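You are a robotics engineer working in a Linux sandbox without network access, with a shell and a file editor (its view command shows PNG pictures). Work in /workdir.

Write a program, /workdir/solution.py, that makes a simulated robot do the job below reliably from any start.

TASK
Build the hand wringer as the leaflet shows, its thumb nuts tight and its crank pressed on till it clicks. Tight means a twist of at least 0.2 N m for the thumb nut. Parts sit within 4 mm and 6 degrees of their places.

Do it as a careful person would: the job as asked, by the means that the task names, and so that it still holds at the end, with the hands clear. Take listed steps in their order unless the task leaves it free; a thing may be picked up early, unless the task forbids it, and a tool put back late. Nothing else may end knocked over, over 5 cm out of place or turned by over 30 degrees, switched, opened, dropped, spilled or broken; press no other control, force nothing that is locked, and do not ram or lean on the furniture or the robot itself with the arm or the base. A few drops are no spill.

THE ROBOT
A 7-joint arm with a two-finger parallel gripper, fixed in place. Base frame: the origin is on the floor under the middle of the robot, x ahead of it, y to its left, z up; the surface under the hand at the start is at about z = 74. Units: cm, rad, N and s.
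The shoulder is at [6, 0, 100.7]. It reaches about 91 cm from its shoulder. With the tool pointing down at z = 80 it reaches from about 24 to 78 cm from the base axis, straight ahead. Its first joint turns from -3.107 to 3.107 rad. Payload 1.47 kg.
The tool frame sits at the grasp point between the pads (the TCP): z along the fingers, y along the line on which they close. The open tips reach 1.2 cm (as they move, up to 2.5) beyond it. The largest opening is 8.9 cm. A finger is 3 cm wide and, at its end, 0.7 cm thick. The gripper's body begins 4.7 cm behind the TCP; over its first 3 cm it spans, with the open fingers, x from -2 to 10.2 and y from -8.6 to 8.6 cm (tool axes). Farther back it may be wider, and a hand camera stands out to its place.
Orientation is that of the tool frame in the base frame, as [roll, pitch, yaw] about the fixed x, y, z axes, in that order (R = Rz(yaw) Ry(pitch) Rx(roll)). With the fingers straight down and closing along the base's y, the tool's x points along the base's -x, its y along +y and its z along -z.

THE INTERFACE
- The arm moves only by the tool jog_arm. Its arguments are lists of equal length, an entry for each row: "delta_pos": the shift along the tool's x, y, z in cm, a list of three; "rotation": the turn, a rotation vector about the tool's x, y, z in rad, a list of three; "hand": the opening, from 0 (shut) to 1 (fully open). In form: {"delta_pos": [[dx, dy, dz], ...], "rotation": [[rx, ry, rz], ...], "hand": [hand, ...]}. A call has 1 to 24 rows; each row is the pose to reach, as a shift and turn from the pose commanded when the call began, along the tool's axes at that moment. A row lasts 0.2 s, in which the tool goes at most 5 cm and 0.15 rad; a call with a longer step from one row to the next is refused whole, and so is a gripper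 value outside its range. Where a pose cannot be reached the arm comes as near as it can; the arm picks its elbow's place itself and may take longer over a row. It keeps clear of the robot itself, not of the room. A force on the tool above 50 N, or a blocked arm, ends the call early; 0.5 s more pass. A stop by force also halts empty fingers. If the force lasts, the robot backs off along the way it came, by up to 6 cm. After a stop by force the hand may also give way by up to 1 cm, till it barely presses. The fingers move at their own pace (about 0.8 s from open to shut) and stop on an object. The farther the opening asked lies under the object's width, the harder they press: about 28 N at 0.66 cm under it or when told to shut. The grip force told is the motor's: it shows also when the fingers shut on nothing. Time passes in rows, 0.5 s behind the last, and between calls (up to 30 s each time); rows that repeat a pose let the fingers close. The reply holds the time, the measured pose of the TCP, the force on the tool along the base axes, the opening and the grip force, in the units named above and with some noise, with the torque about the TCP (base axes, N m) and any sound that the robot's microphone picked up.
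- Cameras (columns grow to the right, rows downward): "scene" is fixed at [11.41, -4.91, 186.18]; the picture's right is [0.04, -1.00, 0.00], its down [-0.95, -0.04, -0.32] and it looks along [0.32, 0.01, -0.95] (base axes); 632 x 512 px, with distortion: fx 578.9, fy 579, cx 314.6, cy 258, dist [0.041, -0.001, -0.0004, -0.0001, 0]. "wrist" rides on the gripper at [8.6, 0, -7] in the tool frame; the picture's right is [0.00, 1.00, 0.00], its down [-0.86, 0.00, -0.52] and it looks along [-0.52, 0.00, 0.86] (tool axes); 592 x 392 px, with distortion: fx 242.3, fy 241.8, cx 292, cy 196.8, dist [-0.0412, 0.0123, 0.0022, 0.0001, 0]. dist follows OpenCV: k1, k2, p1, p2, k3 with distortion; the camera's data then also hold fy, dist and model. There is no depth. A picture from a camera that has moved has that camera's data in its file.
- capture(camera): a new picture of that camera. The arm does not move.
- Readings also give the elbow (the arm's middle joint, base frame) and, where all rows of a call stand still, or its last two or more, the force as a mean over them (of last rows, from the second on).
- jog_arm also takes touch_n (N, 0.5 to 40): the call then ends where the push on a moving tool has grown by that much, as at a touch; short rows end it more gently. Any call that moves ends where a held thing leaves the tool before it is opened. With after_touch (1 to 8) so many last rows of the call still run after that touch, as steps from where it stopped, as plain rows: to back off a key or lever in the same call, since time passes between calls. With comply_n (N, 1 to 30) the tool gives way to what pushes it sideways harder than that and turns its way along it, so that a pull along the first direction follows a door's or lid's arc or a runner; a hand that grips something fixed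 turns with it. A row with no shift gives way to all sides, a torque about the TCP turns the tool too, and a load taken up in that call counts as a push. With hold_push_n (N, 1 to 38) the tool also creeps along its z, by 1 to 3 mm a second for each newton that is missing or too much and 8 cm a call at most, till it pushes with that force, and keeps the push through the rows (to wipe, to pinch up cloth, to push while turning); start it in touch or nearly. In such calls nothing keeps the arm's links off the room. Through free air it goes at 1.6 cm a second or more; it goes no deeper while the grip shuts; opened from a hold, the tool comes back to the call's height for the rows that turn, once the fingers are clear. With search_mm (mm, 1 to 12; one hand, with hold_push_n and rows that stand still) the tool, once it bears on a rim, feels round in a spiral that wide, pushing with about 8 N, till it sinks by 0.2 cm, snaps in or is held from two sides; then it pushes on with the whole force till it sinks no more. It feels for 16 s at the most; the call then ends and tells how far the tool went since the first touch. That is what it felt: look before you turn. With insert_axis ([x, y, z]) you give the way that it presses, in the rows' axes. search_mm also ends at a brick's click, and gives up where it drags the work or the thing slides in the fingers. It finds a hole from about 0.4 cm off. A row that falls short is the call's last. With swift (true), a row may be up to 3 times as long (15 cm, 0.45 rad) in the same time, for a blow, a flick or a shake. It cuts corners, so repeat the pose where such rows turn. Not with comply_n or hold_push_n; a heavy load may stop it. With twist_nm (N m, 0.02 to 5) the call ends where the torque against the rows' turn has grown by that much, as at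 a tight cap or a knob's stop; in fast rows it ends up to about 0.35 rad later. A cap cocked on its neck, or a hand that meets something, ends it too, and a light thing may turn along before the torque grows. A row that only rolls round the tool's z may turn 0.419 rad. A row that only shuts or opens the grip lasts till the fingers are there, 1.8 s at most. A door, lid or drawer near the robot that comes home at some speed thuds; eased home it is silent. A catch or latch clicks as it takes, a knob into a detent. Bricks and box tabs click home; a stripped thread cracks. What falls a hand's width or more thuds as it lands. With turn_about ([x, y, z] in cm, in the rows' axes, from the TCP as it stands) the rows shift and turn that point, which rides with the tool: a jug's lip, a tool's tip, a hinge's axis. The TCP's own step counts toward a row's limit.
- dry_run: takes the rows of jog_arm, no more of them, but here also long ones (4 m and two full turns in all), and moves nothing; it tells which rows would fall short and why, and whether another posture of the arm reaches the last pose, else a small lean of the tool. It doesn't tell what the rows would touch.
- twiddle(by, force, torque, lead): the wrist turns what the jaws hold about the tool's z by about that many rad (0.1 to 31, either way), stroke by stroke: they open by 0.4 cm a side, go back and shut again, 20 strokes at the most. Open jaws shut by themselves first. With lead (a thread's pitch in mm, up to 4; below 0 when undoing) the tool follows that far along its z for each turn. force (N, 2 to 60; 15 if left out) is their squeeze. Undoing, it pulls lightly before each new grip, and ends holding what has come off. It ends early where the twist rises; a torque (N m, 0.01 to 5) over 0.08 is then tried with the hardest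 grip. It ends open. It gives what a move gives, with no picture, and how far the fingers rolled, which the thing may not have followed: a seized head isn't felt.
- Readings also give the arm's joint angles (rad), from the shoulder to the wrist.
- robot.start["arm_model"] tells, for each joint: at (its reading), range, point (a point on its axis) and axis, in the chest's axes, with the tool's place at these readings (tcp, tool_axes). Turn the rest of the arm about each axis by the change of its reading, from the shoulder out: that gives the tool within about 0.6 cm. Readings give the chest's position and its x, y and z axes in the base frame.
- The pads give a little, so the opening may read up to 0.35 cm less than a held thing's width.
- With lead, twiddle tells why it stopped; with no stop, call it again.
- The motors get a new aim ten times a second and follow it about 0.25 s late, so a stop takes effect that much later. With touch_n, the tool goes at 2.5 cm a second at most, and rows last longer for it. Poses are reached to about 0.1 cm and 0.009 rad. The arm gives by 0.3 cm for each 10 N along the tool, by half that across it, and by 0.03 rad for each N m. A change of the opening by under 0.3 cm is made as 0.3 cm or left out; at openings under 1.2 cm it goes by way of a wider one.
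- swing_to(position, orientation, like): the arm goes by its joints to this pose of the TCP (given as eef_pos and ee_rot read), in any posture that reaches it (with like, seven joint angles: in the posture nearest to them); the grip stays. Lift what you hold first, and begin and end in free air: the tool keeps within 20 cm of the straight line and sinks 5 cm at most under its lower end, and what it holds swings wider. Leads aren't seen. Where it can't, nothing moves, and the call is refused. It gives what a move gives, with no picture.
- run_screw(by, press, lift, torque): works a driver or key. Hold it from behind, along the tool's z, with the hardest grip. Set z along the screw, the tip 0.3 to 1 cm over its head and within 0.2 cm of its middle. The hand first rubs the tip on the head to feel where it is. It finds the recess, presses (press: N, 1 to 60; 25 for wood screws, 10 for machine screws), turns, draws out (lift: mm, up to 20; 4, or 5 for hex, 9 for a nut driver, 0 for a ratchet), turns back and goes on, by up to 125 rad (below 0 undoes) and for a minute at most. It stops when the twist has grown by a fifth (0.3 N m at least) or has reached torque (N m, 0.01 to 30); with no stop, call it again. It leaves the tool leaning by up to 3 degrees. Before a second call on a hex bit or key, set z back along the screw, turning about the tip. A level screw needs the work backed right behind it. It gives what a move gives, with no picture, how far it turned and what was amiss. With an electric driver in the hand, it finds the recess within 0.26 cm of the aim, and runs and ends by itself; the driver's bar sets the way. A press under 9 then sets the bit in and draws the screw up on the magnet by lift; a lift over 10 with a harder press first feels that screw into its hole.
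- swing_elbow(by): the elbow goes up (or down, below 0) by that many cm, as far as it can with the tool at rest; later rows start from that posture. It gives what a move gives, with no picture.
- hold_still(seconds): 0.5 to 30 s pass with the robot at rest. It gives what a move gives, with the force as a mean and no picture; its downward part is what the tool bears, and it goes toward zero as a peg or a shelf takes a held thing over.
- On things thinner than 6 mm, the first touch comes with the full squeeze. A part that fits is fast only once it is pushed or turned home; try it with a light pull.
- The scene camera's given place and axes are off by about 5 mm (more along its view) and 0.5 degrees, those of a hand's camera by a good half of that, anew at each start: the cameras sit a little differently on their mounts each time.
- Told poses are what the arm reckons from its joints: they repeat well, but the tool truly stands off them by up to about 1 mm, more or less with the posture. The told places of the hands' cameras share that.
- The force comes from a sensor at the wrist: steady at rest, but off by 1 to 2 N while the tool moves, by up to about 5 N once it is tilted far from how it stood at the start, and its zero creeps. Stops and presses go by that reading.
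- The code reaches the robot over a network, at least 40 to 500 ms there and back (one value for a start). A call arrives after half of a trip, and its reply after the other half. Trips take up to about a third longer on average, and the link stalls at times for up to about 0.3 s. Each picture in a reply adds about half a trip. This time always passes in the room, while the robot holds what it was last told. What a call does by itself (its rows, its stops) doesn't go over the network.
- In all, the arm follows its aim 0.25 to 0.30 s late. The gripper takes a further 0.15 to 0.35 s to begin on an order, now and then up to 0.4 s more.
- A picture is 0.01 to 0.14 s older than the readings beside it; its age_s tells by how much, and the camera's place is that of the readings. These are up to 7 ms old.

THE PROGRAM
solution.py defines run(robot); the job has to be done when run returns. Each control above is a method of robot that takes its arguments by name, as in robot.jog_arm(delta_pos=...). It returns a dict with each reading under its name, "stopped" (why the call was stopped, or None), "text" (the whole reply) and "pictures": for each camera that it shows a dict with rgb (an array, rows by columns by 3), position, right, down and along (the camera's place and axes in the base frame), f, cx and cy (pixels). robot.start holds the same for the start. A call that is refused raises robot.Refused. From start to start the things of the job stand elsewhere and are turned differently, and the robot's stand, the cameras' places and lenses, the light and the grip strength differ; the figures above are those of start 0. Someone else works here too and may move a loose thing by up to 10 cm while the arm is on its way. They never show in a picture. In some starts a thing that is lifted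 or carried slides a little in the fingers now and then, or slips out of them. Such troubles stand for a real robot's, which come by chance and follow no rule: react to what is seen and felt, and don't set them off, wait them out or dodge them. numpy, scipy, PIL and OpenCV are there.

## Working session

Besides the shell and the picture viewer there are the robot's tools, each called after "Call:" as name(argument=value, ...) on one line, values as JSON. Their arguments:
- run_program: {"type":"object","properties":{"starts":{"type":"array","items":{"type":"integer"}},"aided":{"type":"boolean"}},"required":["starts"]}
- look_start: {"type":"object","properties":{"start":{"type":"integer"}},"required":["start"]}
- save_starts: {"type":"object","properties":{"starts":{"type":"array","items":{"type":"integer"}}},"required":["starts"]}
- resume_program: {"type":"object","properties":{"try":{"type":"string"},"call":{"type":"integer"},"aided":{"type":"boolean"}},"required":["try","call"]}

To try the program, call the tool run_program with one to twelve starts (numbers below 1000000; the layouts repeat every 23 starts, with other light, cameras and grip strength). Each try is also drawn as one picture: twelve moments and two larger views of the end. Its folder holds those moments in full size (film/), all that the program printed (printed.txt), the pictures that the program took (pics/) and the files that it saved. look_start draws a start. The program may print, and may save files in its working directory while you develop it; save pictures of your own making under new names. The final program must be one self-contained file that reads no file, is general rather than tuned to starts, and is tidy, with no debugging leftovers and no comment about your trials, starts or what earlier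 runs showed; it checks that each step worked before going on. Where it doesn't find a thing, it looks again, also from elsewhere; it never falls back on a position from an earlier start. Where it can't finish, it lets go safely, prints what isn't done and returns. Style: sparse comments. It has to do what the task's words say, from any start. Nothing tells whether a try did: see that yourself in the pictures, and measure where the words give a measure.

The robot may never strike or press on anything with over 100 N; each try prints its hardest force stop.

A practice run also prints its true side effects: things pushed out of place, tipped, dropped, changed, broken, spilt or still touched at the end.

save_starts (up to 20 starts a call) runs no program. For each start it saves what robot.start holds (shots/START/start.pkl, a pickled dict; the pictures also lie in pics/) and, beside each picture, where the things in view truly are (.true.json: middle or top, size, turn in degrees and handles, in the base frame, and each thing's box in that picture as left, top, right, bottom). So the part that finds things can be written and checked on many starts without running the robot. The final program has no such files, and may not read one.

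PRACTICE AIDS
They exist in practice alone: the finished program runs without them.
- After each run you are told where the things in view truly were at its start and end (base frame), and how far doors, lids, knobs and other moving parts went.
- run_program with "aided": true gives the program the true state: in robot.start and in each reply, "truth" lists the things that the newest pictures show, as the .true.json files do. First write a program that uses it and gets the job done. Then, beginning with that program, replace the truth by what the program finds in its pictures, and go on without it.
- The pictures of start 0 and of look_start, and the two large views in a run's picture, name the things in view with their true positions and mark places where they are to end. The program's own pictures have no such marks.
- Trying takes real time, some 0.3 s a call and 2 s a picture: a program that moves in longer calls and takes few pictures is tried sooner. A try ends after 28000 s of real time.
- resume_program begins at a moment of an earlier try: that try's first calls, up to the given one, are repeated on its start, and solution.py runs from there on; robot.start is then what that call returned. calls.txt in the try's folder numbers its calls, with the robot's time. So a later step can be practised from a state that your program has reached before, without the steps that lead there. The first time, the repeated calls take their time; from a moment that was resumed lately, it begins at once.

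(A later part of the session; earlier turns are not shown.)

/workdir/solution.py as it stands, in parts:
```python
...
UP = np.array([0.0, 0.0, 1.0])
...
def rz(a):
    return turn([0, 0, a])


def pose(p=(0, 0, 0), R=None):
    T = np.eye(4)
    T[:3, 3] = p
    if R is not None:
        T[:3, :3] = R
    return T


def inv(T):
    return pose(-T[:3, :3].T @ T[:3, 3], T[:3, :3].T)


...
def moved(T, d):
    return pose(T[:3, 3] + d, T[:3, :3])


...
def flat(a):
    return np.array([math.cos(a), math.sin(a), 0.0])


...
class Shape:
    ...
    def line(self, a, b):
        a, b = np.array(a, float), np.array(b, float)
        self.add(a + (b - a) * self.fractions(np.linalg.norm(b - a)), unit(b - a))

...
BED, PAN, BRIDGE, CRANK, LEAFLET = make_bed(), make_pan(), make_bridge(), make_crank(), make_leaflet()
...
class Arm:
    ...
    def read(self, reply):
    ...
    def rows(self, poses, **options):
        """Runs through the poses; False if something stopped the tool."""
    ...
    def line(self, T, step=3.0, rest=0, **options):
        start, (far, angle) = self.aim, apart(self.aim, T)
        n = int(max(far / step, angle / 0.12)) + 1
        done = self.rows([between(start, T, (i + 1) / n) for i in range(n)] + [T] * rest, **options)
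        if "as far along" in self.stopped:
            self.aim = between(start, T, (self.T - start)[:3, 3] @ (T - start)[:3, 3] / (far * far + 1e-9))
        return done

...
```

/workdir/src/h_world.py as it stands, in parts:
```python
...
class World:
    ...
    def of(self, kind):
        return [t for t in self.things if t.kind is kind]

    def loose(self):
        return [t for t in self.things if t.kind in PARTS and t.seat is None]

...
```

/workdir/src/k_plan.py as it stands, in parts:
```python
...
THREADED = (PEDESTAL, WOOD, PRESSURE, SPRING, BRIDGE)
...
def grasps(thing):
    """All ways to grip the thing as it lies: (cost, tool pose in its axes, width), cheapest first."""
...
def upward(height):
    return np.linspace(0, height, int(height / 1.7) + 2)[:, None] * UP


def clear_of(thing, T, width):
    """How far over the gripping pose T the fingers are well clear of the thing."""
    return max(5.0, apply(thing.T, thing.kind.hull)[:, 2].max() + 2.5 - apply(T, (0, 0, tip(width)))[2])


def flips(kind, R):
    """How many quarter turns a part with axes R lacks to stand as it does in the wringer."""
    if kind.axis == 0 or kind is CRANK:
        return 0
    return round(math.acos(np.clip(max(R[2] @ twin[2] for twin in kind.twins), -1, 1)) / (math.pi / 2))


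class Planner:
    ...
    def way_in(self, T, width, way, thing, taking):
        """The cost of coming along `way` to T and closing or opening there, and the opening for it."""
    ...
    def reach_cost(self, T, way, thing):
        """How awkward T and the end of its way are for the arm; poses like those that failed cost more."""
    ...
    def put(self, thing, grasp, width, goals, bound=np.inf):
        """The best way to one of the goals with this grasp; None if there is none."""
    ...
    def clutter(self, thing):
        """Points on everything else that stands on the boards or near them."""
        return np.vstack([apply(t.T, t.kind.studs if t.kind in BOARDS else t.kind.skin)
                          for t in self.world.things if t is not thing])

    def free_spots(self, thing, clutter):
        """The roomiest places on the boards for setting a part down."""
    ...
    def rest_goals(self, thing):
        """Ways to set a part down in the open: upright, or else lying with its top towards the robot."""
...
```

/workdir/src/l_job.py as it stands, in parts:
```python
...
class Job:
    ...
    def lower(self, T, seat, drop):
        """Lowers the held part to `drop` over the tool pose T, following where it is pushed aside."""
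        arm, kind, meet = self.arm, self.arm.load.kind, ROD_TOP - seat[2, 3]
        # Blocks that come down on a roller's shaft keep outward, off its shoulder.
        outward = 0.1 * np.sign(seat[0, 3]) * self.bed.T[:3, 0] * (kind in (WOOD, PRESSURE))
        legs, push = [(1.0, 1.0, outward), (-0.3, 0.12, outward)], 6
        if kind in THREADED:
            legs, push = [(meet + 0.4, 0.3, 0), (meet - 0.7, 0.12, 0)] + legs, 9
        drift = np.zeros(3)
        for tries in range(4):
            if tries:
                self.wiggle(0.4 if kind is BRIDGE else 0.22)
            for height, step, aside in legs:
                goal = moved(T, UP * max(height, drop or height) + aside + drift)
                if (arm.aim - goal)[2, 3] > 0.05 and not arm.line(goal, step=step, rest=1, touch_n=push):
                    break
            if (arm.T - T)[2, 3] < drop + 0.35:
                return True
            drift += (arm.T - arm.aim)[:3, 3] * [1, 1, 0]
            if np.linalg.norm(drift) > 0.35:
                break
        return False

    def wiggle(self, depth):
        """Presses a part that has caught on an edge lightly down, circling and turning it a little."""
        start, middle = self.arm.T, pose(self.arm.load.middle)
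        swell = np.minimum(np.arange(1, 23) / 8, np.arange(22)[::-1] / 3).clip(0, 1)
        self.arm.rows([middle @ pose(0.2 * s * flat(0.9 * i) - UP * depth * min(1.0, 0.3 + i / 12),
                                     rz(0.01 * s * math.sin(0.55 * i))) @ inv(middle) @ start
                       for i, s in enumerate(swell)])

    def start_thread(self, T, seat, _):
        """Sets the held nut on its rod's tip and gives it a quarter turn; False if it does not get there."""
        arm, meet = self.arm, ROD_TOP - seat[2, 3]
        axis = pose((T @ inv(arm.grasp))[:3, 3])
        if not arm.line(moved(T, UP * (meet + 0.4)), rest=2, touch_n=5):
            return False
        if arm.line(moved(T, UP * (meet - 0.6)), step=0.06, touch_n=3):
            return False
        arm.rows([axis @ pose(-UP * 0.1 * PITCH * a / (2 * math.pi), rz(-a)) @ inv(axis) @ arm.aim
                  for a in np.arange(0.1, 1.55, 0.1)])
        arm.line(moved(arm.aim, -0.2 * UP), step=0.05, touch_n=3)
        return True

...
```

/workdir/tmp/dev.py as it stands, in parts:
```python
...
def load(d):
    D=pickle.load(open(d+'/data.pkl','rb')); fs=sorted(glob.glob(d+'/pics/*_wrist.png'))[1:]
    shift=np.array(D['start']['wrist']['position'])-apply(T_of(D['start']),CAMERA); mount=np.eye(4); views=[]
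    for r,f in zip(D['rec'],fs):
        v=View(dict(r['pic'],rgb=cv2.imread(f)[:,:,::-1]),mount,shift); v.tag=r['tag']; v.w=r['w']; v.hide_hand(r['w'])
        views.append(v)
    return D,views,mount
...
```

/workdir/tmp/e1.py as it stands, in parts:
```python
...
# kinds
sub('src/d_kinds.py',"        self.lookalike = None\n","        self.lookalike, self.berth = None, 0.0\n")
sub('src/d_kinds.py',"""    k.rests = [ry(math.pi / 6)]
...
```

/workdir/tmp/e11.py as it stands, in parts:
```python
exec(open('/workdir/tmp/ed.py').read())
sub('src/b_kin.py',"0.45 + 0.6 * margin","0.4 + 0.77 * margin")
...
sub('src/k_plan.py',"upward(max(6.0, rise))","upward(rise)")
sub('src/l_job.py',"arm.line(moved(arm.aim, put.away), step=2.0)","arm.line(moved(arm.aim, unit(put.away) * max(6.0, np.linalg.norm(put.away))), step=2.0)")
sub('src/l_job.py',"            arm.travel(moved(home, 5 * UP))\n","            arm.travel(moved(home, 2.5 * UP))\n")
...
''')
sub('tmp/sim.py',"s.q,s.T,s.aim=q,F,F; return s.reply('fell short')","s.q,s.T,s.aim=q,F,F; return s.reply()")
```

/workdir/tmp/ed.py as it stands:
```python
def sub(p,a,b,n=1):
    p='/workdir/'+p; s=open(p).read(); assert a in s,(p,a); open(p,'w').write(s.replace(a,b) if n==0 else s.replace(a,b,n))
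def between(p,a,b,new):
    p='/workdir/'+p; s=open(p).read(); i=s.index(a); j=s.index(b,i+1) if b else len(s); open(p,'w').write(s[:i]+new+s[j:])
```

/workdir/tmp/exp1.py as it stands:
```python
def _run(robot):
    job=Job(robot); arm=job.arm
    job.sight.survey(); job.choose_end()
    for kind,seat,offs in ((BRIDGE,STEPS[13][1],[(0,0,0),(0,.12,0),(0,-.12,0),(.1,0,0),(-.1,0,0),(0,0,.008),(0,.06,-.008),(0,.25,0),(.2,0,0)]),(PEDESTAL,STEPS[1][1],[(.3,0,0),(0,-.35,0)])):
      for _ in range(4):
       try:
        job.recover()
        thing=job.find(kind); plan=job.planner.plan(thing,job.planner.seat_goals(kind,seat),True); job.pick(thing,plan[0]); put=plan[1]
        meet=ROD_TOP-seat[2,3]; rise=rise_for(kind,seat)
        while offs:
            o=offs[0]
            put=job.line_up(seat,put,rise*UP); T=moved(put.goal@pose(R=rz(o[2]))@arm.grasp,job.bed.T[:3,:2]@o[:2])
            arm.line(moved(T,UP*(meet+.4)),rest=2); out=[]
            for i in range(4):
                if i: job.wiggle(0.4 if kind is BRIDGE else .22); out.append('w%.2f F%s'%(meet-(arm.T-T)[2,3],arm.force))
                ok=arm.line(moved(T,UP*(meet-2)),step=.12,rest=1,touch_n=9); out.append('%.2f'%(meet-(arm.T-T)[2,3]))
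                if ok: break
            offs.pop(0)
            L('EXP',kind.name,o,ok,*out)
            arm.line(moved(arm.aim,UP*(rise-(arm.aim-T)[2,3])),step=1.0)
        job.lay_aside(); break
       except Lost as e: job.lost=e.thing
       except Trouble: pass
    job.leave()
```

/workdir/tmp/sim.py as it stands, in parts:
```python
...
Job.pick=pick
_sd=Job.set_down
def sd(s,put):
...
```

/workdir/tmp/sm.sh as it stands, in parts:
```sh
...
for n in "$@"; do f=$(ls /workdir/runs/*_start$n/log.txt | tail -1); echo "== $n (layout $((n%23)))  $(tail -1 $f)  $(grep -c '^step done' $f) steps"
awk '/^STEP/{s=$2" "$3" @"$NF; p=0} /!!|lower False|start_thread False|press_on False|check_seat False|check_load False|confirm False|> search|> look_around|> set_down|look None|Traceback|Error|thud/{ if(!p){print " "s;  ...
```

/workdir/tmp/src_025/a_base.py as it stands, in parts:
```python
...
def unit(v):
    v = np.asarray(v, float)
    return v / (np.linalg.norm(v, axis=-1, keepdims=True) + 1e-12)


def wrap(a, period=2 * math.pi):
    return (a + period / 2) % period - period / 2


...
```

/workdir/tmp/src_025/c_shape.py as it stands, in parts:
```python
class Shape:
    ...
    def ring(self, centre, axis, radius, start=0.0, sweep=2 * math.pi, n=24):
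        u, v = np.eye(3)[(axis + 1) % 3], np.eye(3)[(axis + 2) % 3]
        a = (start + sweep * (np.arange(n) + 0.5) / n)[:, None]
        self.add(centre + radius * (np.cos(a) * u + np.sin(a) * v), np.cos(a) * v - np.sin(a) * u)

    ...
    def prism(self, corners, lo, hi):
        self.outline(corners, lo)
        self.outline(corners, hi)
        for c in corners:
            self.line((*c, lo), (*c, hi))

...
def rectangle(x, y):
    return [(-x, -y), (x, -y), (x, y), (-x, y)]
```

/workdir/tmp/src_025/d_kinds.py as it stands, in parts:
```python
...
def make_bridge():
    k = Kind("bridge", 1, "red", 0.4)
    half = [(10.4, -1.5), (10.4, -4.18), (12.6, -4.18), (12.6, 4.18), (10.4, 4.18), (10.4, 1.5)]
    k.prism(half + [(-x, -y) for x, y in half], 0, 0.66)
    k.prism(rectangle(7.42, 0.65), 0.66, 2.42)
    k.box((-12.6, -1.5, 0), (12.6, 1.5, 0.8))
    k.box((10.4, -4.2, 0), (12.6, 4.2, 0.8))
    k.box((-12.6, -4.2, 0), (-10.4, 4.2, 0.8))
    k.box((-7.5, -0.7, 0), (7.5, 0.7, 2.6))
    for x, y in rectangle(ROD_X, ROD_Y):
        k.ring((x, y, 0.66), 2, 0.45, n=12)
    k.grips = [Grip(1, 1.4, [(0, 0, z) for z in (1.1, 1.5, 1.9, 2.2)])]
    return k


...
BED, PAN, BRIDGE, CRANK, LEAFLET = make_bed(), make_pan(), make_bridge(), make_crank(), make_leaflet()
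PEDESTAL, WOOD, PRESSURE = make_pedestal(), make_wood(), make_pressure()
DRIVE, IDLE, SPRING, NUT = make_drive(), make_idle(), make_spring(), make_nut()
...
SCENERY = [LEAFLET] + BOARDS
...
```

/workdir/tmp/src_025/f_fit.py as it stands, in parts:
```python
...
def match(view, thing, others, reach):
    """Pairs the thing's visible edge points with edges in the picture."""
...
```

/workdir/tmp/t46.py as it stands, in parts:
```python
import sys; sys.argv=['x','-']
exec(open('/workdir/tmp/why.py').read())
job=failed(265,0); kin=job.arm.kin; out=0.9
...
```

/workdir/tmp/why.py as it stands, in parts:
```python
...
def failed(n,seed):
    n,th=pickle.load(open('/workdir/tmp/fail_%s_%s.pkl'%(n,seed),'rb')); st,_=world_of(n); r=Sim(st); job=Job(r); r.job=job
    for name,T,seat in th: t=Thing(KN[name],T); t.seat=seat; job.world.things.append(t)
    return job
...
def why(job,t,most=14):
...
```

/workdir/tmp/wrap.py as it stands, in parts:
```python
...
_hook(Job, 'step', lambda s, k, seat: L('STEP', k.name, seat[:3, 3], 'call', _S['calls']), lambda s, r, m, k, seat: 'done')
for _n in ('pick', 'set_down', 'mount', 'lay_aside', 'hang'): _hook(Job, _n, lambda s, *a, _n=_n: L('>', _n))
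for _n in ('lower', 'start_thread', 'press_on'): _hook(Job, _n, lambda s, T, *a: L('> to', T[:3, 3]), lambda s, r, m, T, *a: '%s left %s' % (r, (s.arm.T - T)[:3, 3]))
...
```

```bash
cd /workdir && f=runs/028_start269/log.txt; grep "EXP\|!!\|check_load" $f | sed 's/{.*}//; s/  */ /g' | cut -c1-190 | head -70
```

```text
check_load True s0.85 d[ 0.01 -0. -0.04] a[-0.09 -0.15 -0.01] terr [0.09 0.04 0.23] tilt 0.0 cpu0
EXP bridge (0, 0, 0) True 1.12 w1.48 F[ 0.3 0.1 -3. ] 1.92
check_load True s0.86 d[-0.01 -0.01 -0. ] a[ 0.17 -0.35 0.01] terr [0.05 0.03 0.32] tilt 1.0 cpu0
EXP bridge (0, 0.12, 0) True 1.05 w1.44 F[ 0.7 0. -3. ] 1.82
check_load True s0.86 d[-0.08 0. 0.03] a[-0.47 -5.57 -0.01] terr [0.02 0.03 0.24] tilt 5.0 cpu0
check_load True s0.86 d[ 0. -0. 0.02] a[-0.01 -0.13 0.03] terr [0.03 0.01 0.24] tilt 0.0 cpu0
EXP bridge (0, -0.12, 0) True 1.08 w1.10 F[-2.7 -2.5 4.7] 1.11
check_load True s0.86 d[-0.01 0. -0.02] a[-0.08 -0.36 -0.06] terr [-0.03 0.01 0.25] tilt 0.0 cpu0
EXP bridge (0.1, 0, 0) True -0.09 w0.33 F[-0.2 -2.8 -3. ] 1.10 w1.13 F[-3.6 -3.6 4.7] 1.14
check_load True s0.84 d[-0.03 -0. 0. ] a[-0.14 -0.58 -0.02] terr [ 0.01 -0.05 0.2 ] tilt 1.0 cpu0
EXP bridge (-0.1, 0, 0) True 1.96
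check_load True s0.81 d[ 0.01 0. -0.01] a[-0. -0.06 -0.01] terr [ 0.07 -0.08 0.21] tilt 0.0 cpu0
EXP bridge (0, 0, 0.008) True 0.00 w0.38 F[-1.9 -4.6 -2.7] 1.15 w1.17 F[-2. -4.6 4.1] 1.18
check_load True s0.86 d[-0.04 0. 0.01] a[-0.07 -0.53 0.11] terr [ 0.1 -0.05 0.17] tilt 0.0 cpu0
EXP bridge (0, 0.06, -0.008) True 0.10 w0.45 F[ 0.4 -2.9 -2.4] 1.19 w1.22 F[-1.2 -4.7 4.3] 1.22
check_load True s0.82 d[-0. 0. -0.05] a[ 0.01 -0.55 -0.18] terr [-0.02 -0.03 0.24] tilt 0.0 cpu0
EXP bridge (0, 0.25, 0) True -0.06 w0.36 F[ 2.9 -1.5 -3.2] 1.09 w1.58 F[ 1.4 -0.3 -3.2] 2.08
check_load True s0.78 d[-0.03 0.01 -0. ] a[-0.35 -0.49 0.08] terr [ 0.03 -0.04 0.27] tilt 0.0 cpu0
EXP bridge (0.2, 0, 0) False -0.06 w-0.03 F[-1.3 -1.2 3.8] -0.02 w0.03 F[-1.4 -1.5 5.3] 0.04 w0.04 F[-1.7 -0.7 5.1] 0.05
 check_load True s0.88 d[ 0. 0.01 -0.04] a[ 0.3 -0.25 0.06] terr [0.01 0.05 0.16] tilt 0.0 cpu0
check_load True s0.86 d[ 0. -0. 0.01] a[0.08 0.06 0.04] terr [ 0.03 -0.03 0.08] tilt 0.0 cpu0
EXP pedestal block (0.3, 0, 0) True 0.01 w0.31 F[-2. -3.4 -1.9] 2.00
check_load True s0.85 d[-0.01 0.01 0. ] a[-0.44 -0.15 0.12] terr [ 0.04 -0.04 0.05] tilt 1.0 cpu0
EXP pedestal block (0, -0.35, 0) True -0.01 w0.27 F[-2. 0. -2.1] 1.25 w1.49 F[-0.5 0.3 -2.2] 2.01
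 check_load True s0.78 d[-0.01 -0. 0. ] a[ 0.08 -0.08 0.06] terr [0.04 0.06 0.01] tilt 0.0 cpu0
```

```bash
cd /workdir && python3 - <<'E'
exec(open('tmp/ed.py').read())
between('src/l_job.py','    def wiggle(self, depth):','    def start_thread','''    def wiggle(self, depth):
        """Lets a part that has caught on an edge sink by `depth` while it is moved to and fro in all directions."""
        arm, middle, poses = self.arm, pose(self.arm.load.middle), []
        for i in range(46):
            shift = 0.25 * math.sin(0.7 * i) * flat(0.27 * i) + UP * (0.05 - (depth + 0.05) * i / 45)
            poses.append(middle @ pose(shift, rz(0.008 * math.sin(0.42 * i))) @ inv(middle) @ arm.T)
        arm.rows(poses)

''')
s=open('tmp/exp1.py').read()
s=s.replace("job.wiggle(0.4 if kind is BRIDGE else .22)","job.wiggle(0.3 if kind is BRIDGE else .2)").replace("if ok: break","if meet-(arm.T-T)[2,3]>1.6: break")
s=s.replace("[(0,0,0),(0,.12,0),(0,-.12,0),(.1,0,0),(-.1,0,0),(0,0,.008),(0,.06,-.008),(0,.25,0),(.2,0,0)]","[(0,0,0),(0,.12,0),(0,-.12,0),(.1,0,0),(-.22,0,0),(0,0,.008),(0,.06,-.008),(0,.25,0),(.2,0,0),(.05,.1,0),(.05,-.15,0.004),(-.1,-.2,0)]")
s=s.replace("ok=arm.line(moved(T,UP*(meet-2)),step=.12,rest=1,touch_n=9);","ok=arm.line(moved(T,UP*(meet-2)),step=.12,rest=1,touch_n=6 if i else 9);")
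open('tmp/exp1.py','w').write(s)
E
cat src/*.py tmp/wrap.py tmp/exp1.py > solution.py; python3 -c "import runpy; runpy.run_path('solution.py')"
```

```text
(no output)
```

Call:
run_program(starts=[269], aided=true)

```text
start 269: the program ran to its end; ended at 531 s after 214 calls; force stops 0; side effects: none; picture: runs/029_start269/film.png
truly, at the start (base frame, cm): wringer bed middle [34.9, 44.3, 82.5], turned 79.0 degrees; drip pan middle [11.0, 70.1, 75.7], turned 46.0 degrees; pedestal block middle [45.1, 18.5, 77.4], turned 43.0 degrees; wooden block middle [49.0, 22.4, 76.9], turned 43.0 degrees; pressure block middle [74.8, 18.0, 76.4], turned -118.0 degrees; pedestal block middle [53.9, 9.8, 77.4], turned 47.0 degrees; wooden block middle [57.8, 13.7, 76.9], turned 47.0 degrees; pressure block middle [61.7, 17.5, 76.7], turned 47.0 degrees; drive roller middle [20.9, 60.6, 76.9], turned -44.0 degrees; idle roller middle [15.8, 65.4, 76.9], turned -44.0 degrees; wringer bridge middle [5.3, 75.7, 76.2], turned 46.0 degrees; pressure spring middle [46.5, 10.3, 75.2], turned -7.0 degrees; pressure spring middle [57.7, 22.5, 76.1], turned 36.0 degrees; pressure spring middle [66.1, 27.1, 76.1], turned 164.0 degrees; pressure spring middle [71.9, 13.2, 75.2], turned 78.0 degrees; thumb nut middle [38.7, 23.9, 74.8], turned 13.0 degrees
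truly, at the end (base frame, cm): wringer bed middle [34.9, 44.3, 82.5], turned 79.0 degrees; drip pan middle [11.0, 70.1, 75.7], turned 46.0 degrees; pedestal block middle [59.5, 36.9, 77.4], turned -55.0 degrees; wooden block middle [49.0, 22.4, 76.9], turned 43.0 degrees; pressure block middle [74.8, 18.0, 76.4], turned -118.0 degrees; pedestal block middle [53.9, 9.8, 77.4], turned 47.0 degrees; wooden block middle [57.8, 13.7, 76.9], turned 47.0 degrees; pressure block middle [61.7, 17.5, 76.7], turned 47.0 degrees; drive roller middle [20.9, 60.6, 76.9], turned -44.0 degrees; idle roller middle [15.8, 65.4, 76.9], turned -44.0 degrees; wringer bridge middle [5.4, 75.8, 76.2], turned 45.0 degrees; pressure spring middle [46.5, 10.3, 75.2], turned -7.0 degrees; pressure spring middle [57.7, 22.5, 76.1], turned 36.0 degrees; pressure spring middle [66.1, 27.1, 76.1], turned 164.0 degrees; pressure spring middle [71.9, 13.2, 75.2], turned 78.0 degrees; thumb nut middle [38.7, 23.9, 74.8], turned 13.0 degrees
```

```bash
cd /workdir && f=runs/029_start269/log.txt; grep "EXP\|!!" $f | sed 's/{.*}//; s/  */ /g' | cut -c1-190 | head -70; grep check_load $f | sed 's/.* a\[/[/; s/terr.*//' | tr -d '\n'
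```

```text
EXP bridge (0, 0, 0) True 1.13 w1.43 F[ 0.5 0.2 -3.1] 1.95
EXP bridge (0, 0.12, 0) True 1.07 w1.38 F[ 1.2 -0.8 -2.9] 1.99
EXP bridge (0, -0.12, 0) True 1.12 w1.44 F[-1. -2.3 -2.8] 2.05
EXP bridge (0.1, 0, 0) True -0.11 w0.21 F[-1. -4.1 -1.8] 1.10 w1.39 F[ 0.4 -0.6 -2.9] 1.94
EXP bridge (-0.22, 0, 0) True 2.00
EXP bridge (0, 0, 0.008) True 1.99
EXP bridge (0, 0.06, -0.008) True 1.89
EXP bridge (0, 0.25, 0) True 0.61 w0.83 F[ 0.9 2.5 -1.4] 1.47 w1.69 F[ 2.4 0.1 -2.6] 1.70
EXP bridge (0.2, 0, 0) False 0.26 w0.31 F[-0.6 1.1 4. ] 0.31 w0.68 F[-1. -4.6 -1.9] 1.32 w1.70 F[ 0.4 -0.1 -3. ] 1.79
EXP bridge (0.05, 0.1, 0) True 1.28 w1.50 F[ 0.5 0. -3. ] 1.94
EXP bridge (0.05, -0.15, 0.004) True 0.66 w1.02 F[-2.9 1.6 -2.3] 1.98
EXP bridge (-0.1, -0.2, 0) True 0.16 w0.51 F[-0.3 0.5 -2.7] 0.72 w1.06 F[-2.2 1.9 -2.4] 1.37 w1.68 F[-2.2 0.2 -2.7] 1.97
EXP pedestal block (0.3, 0, 0) True 0.09 w0.18 F[-1.5 -1.6 0.7] 0.17 w0.39 F[-1.7 -2. -1.5] 1.39 w1.66 F[-1.5 -1.5 -1.8] 2.03
EXP pedestal block (0, -0.35, 0) True 0.03 w0.08 F[-4.3 2.2 2.4] 0.09 w0.35 F[-4.5 -0.9 -1.2] 1.30 w1.51 F[-1.3 -1.6 -1.8] 1.92
[-0.22 -0.17 -0.08] [-0.1  -0.29 -0.04] [-0.24 -0.18 -0.1 ] [ 0.37 -0.06 -0.01] [ 0.02 -0.49  0.01] [-0.2  -0.01  0.11] [ 0.02 -1.69  0.12] [ 0.32 -2.79 -0.23] [-0.    0.07 -0.  ] [-0.23 -5.93  0.24] [-0.19 -0.21 -0.04] [-0.04 -0.77 -0.03] [-0.17  0.31 -0.  ] [ 0.41 -2.61  0.03] [0.14 0.36 0.15] [-0.07  0.71 -0.19] [0.05 0.12 0.03] [-0.45 -0.03  0.11] [ 0.08 -0.09  0.09] 
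```

```bash
cd /workdir && python3 - <<'E'
import glob,re,collections,numpy as np
S=collections.defaultdict(lambda:collections.defaultdict(list))
for f in glob.glob('runs/02[15]_*/log.txt'):
    k=None
    for l in open(f):
        if l.startswith('STEP'): k=' '.join(l.split()[1:3]).split('[')[0].strip()
        m=re.match(r'\s*(look|confirm|memorise|check_load|check_seat) (?!at).*terr \[([^\]]*)\]',l)
        if m and k:
            v=np.array(m.group(2).split(),float)
            if np.abs(v).max()<.6: S[k][m.group(1)].append(v)
        m=re.match(r'\s*lower True left \[([^\]]*)\]',l)
        if m: S[k]['left'].append(np.array(m.group(1).split(),float))
for k,d in S.items(): print(k.ljust(15),' '.join('%s z%.2f/%.2f xy%.2f'%(a[:7],np.median(np.array(v)[:,2]),np.std(np.array(v)[:,2]),np.sqrt(np.mean(np.array(v)[:,:2]**2))) for a,v in d.items()))
E
```

```text
drip pan        look z-0.01/0.08 xy0.08 confirm z-0.04/0.10 xy0.08 memoris z-0.08/0.09 xy0.08 check_l z-0.07/0.06 xy0.07 left z0.08/0.11 xy0.06 check_s z-0.06/0.07 xy0.07
pedestal block  look z0.03/0.08 xy0.07 confirm z0.03/0.08 xy0.07 memoris z0.04/0.08 xy0.08 check_l z0.02/0.09 xy0.18 left z0.08/0.28 xy0.06 check_s z-0.08/0.06 xy0.08
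drive roller    look z-0.03/0.07 xy0.08 confirm z-0.02/0.08 xy0.08 memoris z-0.04/0.08 xy0.10 check_l z-0.02/0.06 xy0.10 left z0.01/0.03 xy0.05 check_s z-0.01/0.05 xy0.09
wooden block    look z0.06/0.07 xy0.07 confirm z0.07/0.08 xy0.07 memoris z-0.01/0.09 xy0.08 check_l z0.01/0.09 xy0.08 left z0.06/0.14 xy0.05 check_s z0.03/0.07 xy0.08
idle roller     look z-0.03/0.08 xy0.08 confirm z-0.04/0.10 xy0.09 memoris z-0.03/0.08 xy0.10 check_l z0.01/0.06 xy0.07 left z-0.04/0.04 xy0.03 check_s z0.01/0.07 xy0.07
pressure block  look z0.03/0.15 xy0.09 confirm z0.05/0.12 xy0.08 memoris z0.03/0.12 xy0.11 check_l z-0.04/0.19 xy0.13 left z0.10/0.28 xy0.06 check_s z-0.06/0.07 xy0.08
spring          look z-0.04/0.05 xy0.08 confirm z-0.02/0.07 xy0.07 memoris z-0.01/0.07 xy0.10 check_l z-0.01/0.08 xy0.09 left z0.08/0.15 xy0.05 check_s z-0.09/0.07 xy0.08
bridge          look z0.12/0.07 xy0.08 confirm z0.10/0.08 xy0.08 memoris z0.10/0.10 xy0.09 check_l z0.14/0.10 xy0.09 left z0.11/0.05 xy0.03 check_s z0.03/0.06 xy0.09
thumb nut       look z-0.02/0.08 xy0.06 confirm z0.00/0.10 xy0.06 memoris z0.01/0.09 xy0.07 check_l z0.05/0.09 xy0.10 check_s z0.01/0.06 xy0.10
```

```bash
cd /workdir && export OMP_NUM_THREADS=1 OPENBLAS_NUM_THREADS=1 && python3 - <<'E'
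exec(open('tmp/ed.py').read())
sub('src/d_kinds.py','for x, y in half], 0, 0.66)','for x, y in half], 0.08, 0.76)')
sub('src/d_kinds.py','k.prism(rectangle(7.42, 0.65), 0.66, 2.42)','k.prism(rectangle(7.42, 0.65), 0.76, 2.52)')
sub('src/d_kinds.py','k.ring((x, y, 0.66), 2, 0.45, n=12)','k.ring((x, y, 0.76), 2, 0.45, n=12)')
between('src/l_job.py','        drift = np.zeros(3)\n        for tries','    def wiggle','''        drift = np.zeros(3)
        for tries in range(5):
            if tries:
                self.wiggle(0.3 if kind is BRIDGE else 0.2)
            for height, step, aside in legs:
                goal = moved(T, UP * max(height, drop or height) + aside + drift)
                if (arm.aim - goal)[2, 3] > 0.05 and not arm.line(goal, step=step, rest=1, touch_n=push):
                    break
            left, push = (arm.T - T)[2, 3], 6
            drift += (arm.T - arm.aim)[:3, 3] * [1, 1, 0]
            if left < drop + 0.35 or np.linalg.norm(drift) > 0.5:
                break
        # A part that is well onto its rods may be left to fall the last bit.
        return left < drop + 0.35 or (kind in THREADED and left < min(drop + 0.9, meet - 1.6))

''')
s=open('tmp/sim.py').read()
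s=s.replace("_sd=Job.set_down","""_drag=Job.drag
def drag(s,T,shift):
    s.want=0; _drag(s,T,shift); p=s.world.of(PAN)[0]; p.T=moved(p.T,shift-1.9*unit(shift))
Job.drag=drag
_sd=Job.set_down""")
open('tmp/sim.py','w').write(s)
s=open('tmp/wrap.py').read()
s=s.replace("('pick', 'set_down', 'mount', 'lay_aside', 'hang')","('pick', 'set_down', 'mount', 'lay_aside', 'hang', 'drag', 'wiggle')")
open('tmp/wrap.py','w').write(s)
sub('tmp/sm.sh','|> set_down|','|> set_down|> wiggle|')
E
bash tmp/mk.sh; (python3 tmp/sim.py 1 253 254 255 257 258 > tmp/s1.txt 2>&1 &) ; timeout 570 python3 tmp/sim.py 1 259 260 261 262 264 > tmp/s2.txt 2>&1; cat tmp/s1.txt tmp/s2.txt | grep -v "set down\|None [0-9]s" | cut -c1-140 | head -70
```

```text
ok
== 253 layout 0 seed 1 ok missing 0 calls 389 t1236 cpu72
== 254 layout 1 seed 1 ok missing 0 calls 362 t1175 cpu95
    SHORT line drag [ 1.54  1.35  0.    0.42 -0.    1.37 -2.44] 
    plan pressure block flips 0 [77. 18. 76.] 5.2+0.3 13s 
    plan spring flips 0 [75. 28. 76.] 1.4+1.2 26s 
    plan spring flips 1 [55. 36. 76.] 3.1+2.9 10s 
== 255 layout 2 seed 1 ok missing 0 calls 395 t1227 cpu82
    plan wooden block flips 1 [78. 21. 76.] 2.4+2.0 21s 
    plan spring flips 1 [47. 25. 75.] 2.6+3.9 6s 
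== 257 layout 4 seed 1 ok missing 0 calls 358 t1179 cpu72
== 258 layout 5 seed 1 ok missing 0 calls 402 t1247 cpu104
    plan pedestal block flips 2 [50. 14. 77.] 0.9+5.8 11s 
    plan pedestal block flips 1 [52. 15. 79.] 1.6+2.4 16s 
    plan spring flips 1 [77. 19. 76.] 2.5+2.8 12s 
== 259 layout 6 seed 1 ok missing 0 calls 378 t1220 cpu83
    plan spring flips 0 [77. 12. 76.] 1.6+0.8 20s 
== 260 layout 7 seed 1 FAIL it cannot be turned the right way pedestal block missing 0 calls 217 t389 cpu221
    plan pedestal block flips 2 [55. 18. 77.] 0.6+9.0 48s 
    plan pedestal block flips 1 [15. 76. 79.] None 25s 
    plan pedestal block flips 1 [15. 76. 79.] 0.6+12.8 54s 
    plan pedestal block flips 1 [65. 42. 79.] None 15s 
    plan pedestal block flips 1 [65. 42. 79.] 0.4+12.6 14s 
    plan pedestal block flips 1 [65. 42. 79.] None 18s 
    plan pedestal block flips 1 [65. 42. 79.] 0.5+12.6 3s 
    plan pedestal block flips 1 [65. 42. 79.] 0.5+12.6 2s 
    plan pedestal block flips 1 [65. 42. 79.] 0.6+12.8 2s 
    plan pedestal block flips 1 [65. 42. 79.] 0.7+13.0 3s 
    plan pedestal block flips 1 [65. 42. 79.] 0.6+12.7 3s 
    plan pedestal block flips 1 [65. 42. 79.] 0.6+12.6 2s 
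    plan pedestal block flips 1 [65. 42. 79.] 0.8+12.6 3s 
== 261 layout 8 seed 1 FAIL it cannot be turned the right way thumb nut missing 0 calls 481 t1238 cpu150
    plan drip pan flips 0 [44. 43. 75.] 5.6+0.0 0s 
    plan thumb nut flips 2 [45. -5. 75.] 1.2+11.2 13s 
    plan thumb nut flips 2 [ 40. -34.  76.] 1.8+11.3 13s 
    plan thumb nut flips 2 [ 40. -34.  76.] 1.7+11.3 5s 
    plan thumb nut flips 2 [ 40. -34.  76.] 1.2+11.2 5s 
    plan thumb nut flips 2 [ 40. -34.  76.] 1.8+11.4 5s x2
    plan thumb nut flips 2 [ 40. -34.  76.] 1.3+11.3 5s x3
    plan thumb nut flips 2 [ 40. -34.  76.] 1.9+11.5 6s 
== 262 layout 9 seed 1 ok missing 0 calls 366 t1191 cpu61
```

```bash
cd /workdir; pgrep -af sim.py; tail -5 tmp/s2.txt | cut -c1-140; grep -A14 "260 layout" tmp/s2.txt | grep "set down" | cut -c1-120; grep -A22 "261 layout" tmp/s2.txt | grep "set down" | cut -c1-120; sed -n '/def rest_goals/,$p' src/k_plan.py | head -20; diff <(cat src/*.py tmp/wrap.py) solution.py && echo same
```

```text
    plan thumb nut flips 2 [ 40. -34.  76.] 1.3+11.3 5s x3
    set down thumb nut flips 2 drop 0 11.3 x3
    plan thumb nut flips 2 [ 40. -34.  76.] 1.9+11.5 6s 
    set down thumb nut flips 2 drop 0.4 11.5 
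== 262 layout 9 seed 1 ok missing 0 calls 366 t1191 cpu61
    set down pedestal block flips 1 drop 0 9.0 
    set down pedestal block flips 1 drop 0 12.8 x2
    set down pedestal block flips 1 drop 0 12.6 x5
    set down thumb nut flips 2 drop 0 11.2 x2
    set down thumb nut flips 2 drop 0.4 11.3 x2
    set down thumb nut flips 2 drop 0.4 11.4 x2
    set down thumb nut flips 2 drop 0 11.3 x3
    set down thumb nut flips 2 drop 0.4 11.5 
    def rest_goals(self, thing):
        """Ways to set a part down in the open: upright, or else lying with its top towards the robot."""
        kind, clutter, goals = thing.kind, self.clutter(thing), []
        for (rank, spot), rest, yaw in itertools.product(enumerate(self.free_spots(thing, clutter)), kind.rests,
                                                         np.radians(range(0, 360, 45))):
            out = heading(spot - self.arm.kin.shoulder)
            T = kind.resting(rz(out + yaw) @ rest, spot, spot[2])
            if Thing(kind, T).distance(clutter).min() > 1.0:
                away = 1 + min(flat(out) @ T[:3, :3] @ twin[:, 2] for twin in kind.twins)
                left = flips(kind, rest)
                cost = 0.3 * rank + (left > 0) * (3 + 2 * away + 6 * (left >= flips(kind, thing.T[:3, :3])))
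                upright = kind.axis is not None and abs(rest[2, kind.axis]) > 0.9
                goals += [Goal(cost, V, (0, 0.4, 0.8), upward(4)) for V in variants(kind, T)[::24 if upright else 1]]
        return goals
same
```

```bash
cd /workdir && export OMP_NUM_THREADS=1 OPENBLAS_NUM_THREADS=1 && cat > tmp/t50.py <<'E'
import sys; sys.argv=['x','-']
exec(open('/workdir/tmp/why.py').read())
for n,kind in ((261,NUT),(260,PEDESTAL)):
    job=failed(n,1); P=job.planner
    for t in job.world.loose():
        if t.kind is kind and flips(kind,t.T[:3,:3]):
            print(n,t.middle,'R',t.T[:3,:3].round(1).tolist(),'spots',[s.round(0).tolist() for s in P.free_spots(t,P.clutter(t))], [(b.kind.name,b.middle.round(0).tolist()) for b in job.world.things if b.kind in SCENERY+[BED]])
            goals=[g for g in P.rest_goals(t) if flips(kind,g.pose[:3,:3])<flips(kind,t.T[:3,:3])]
            seen=collections.Counter()
            for cost,g,w in grasps(t):
                T=t.T@g; lean=round(math.degrees(math.acos(-T[2,2]))); way=upward(clear_of(t,T,w))
                if lean<28: continue
                tight,op=P.way_in(T,w,way,t,True)
                if tight==np.inf: seen[lean,w,'tight']+=1; continue
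                if P.reach_cost(T,way,t)==np.inf: seen[lean,w,'reach']+=1; continue
                if seen[lean,w,'noput']+seen[lean,w,'ok']>40: continue
                seen[lean,w,'ok' if P.put(t,g,w,goals) else 'noput']+=1
            print(len(goals),sorted((k,v) for k,v in seen.items() if v))
E
timeout 560 python3 tmp/t50.py 2>&1 | cut -c1-700 | head
```

```text
261 [ 39.99 -33.88  75.55] R [[0.0, -1.0, -0.0], [-1.0, -0.0, 0.0], [-0.0, 0.0, -1.0]] spots [[40.0, -34.0, 75.0], [43.0, -25.0, 75.0], [40.0, -16.0, 75.0]] [('leaflet', [76.0, 8.0, 87.0]), ('bed', [48.0, 9.0, 83.0]), ('parts board', [49.0, -25.0, 75.0]), ('roller board', [47.0, 41.0, 74.0])]
600 [((30, 2.6, 'noput'), 41), ((37, 2.6, 'noput'), 41), ((37, 2.6, 'reach'), 12), ((45, 2.6, 'noput'), 41), ((45, 2.6, 'reach'), 18), ((45, 2.6, 'tight'), 3), ((60, 2.6, 'ok'), 41), ((60, 2.6, 'reach'), 21), ((60, 2.6, 'tight'), 72)]
260 [65.   42.25 79.05] R [[-0.2, 0.0, 1.0], [-1.0, -0.0, -0.2], [0.0, -1.0, 0.0]] spots [[65.0, 42.0, 75.0], [15.0, 76.0, 75.0]] [('leaflet', [59.0, 70.0, 87.0]), ('bed', [34.0, 46.0, 83.0]), ('parts board', [63.0, 27.0, 75.0]), ('roller board', [17.0, 74.0, 74.0])]
32 [((30, 2.2, 'noput'), 35), ((30, 2.2, 'reach'), 39), ((30, 2.2, 'tight'), 6), ((37, 2.2, 'noput'), 25), ((37, 2.2, 'reach'), 49), ((37, 2.2, 'tight'), 6), ((45, 2.2, 'noput'), 16), ((45, 2.2, 'reach'), 62), ((45, 2.2, 'tight'), 2), ((60, 2.2, 'noput'), 1), ((60, 2.2, 'reach'), 63), ((60, 2.2, 'tight'), 16)]
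```

```bash
cd /workdir && ls src tmp | head -120 && wc -l src/*.py solution.py && cat tmp/mk.sh
```

```text
src:
a_base.py
b_kin.py
c_shape.py
d_kinds.py
e2_colour.py
e_view.py
f_fit.py
g_find.py
h_world.py
i_arm.py
j_sight.py
k_plan.py
l_job.py

tmp:
a.png
all6.sh
b.png
ba.py
ba2.py
cam.py
col.pkl
dev.py
dims.py
e1.py
e10.py
e11.py
e2.py
e3.py
e4.py
e5.py
e6.py
e7.py
e8.py
e9.py
ed.py
exp1.py
fail_113_0.pkl
fail_253_0.pkl
fail_254_0.pkl
fail_260_0.pkl
fail_260_1.pkl
fail_261_0.pkl
fail_261_1.pkl
fail_265_0.pkl
fp_107_0.png
fp_109_0.png
fp_109_1.png
fp_92_0.png
k.py
k2.py
l1.png
l2.png
l3.png
lg.sh
lst.py
mk.sh
mont.py
o.png
o1.txt
o2.txt
ov_005_027.png
ov_005_029.png
ov_005_032.png
ov_005_034.png
ov_005_036.png
ov_005_042.png
ov_005_044.png
ov_005_047.png
ov_005_049.png
ov_005_051.png
ov_005_055.png
ov_006_022.png
ov_006_027.png
ov_006_032.png
ov_006_037.png
ov_006_042.png
ov_006_047.png
ov_006_052.png
ov_006_057.png
ov_006_062.png
ov_006_067.png
ov_006_072.png
ov_006_077.png
ov_006_082.png
ov_006_088.png
ov_006_093.png
rp.py
s1.txt
s2.txt
sheet0.png
sheet1.png
sheet2.png
sheet3.png
sim.py
sm.sh
src_018
src_021
src_025
t1.py
t10.py
t11.py
t12.py
t13.py
t14.py
t15.py
t16.py
t17.py
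t18.py
t19.py
t2.py
t20.py
t3.py
t30.py
t31.py
t32.py
t33.out
t33.py
t4.py
    99 src/a_base.py
    74 src/b_kin.py
   101 src/c_shape.py
   250 src/d_kinds.py
    42 src/e2_colour.py
    88 src/e_view.py
   214 src/f_fit.py
    87 src/g_find.py
   179 src/h_world.py
   190 src/i_arm.py
   240 src/j_sight.py
   254 src/k_plan.py
   375 src/l_job.py
  2273 solution.py
  4466 total
cd /workdir; if [ "$1" = final ]; then cat src/*.py > solution.py; else cat src/*.py tmp/wrap.py > solution.py; fi; python3 -c "import runpy; runpy.run_path('solution.py')" && echo ok; rm -f log.txt; python3 -m pyflakes solution.py 2>/dev/null | head
```

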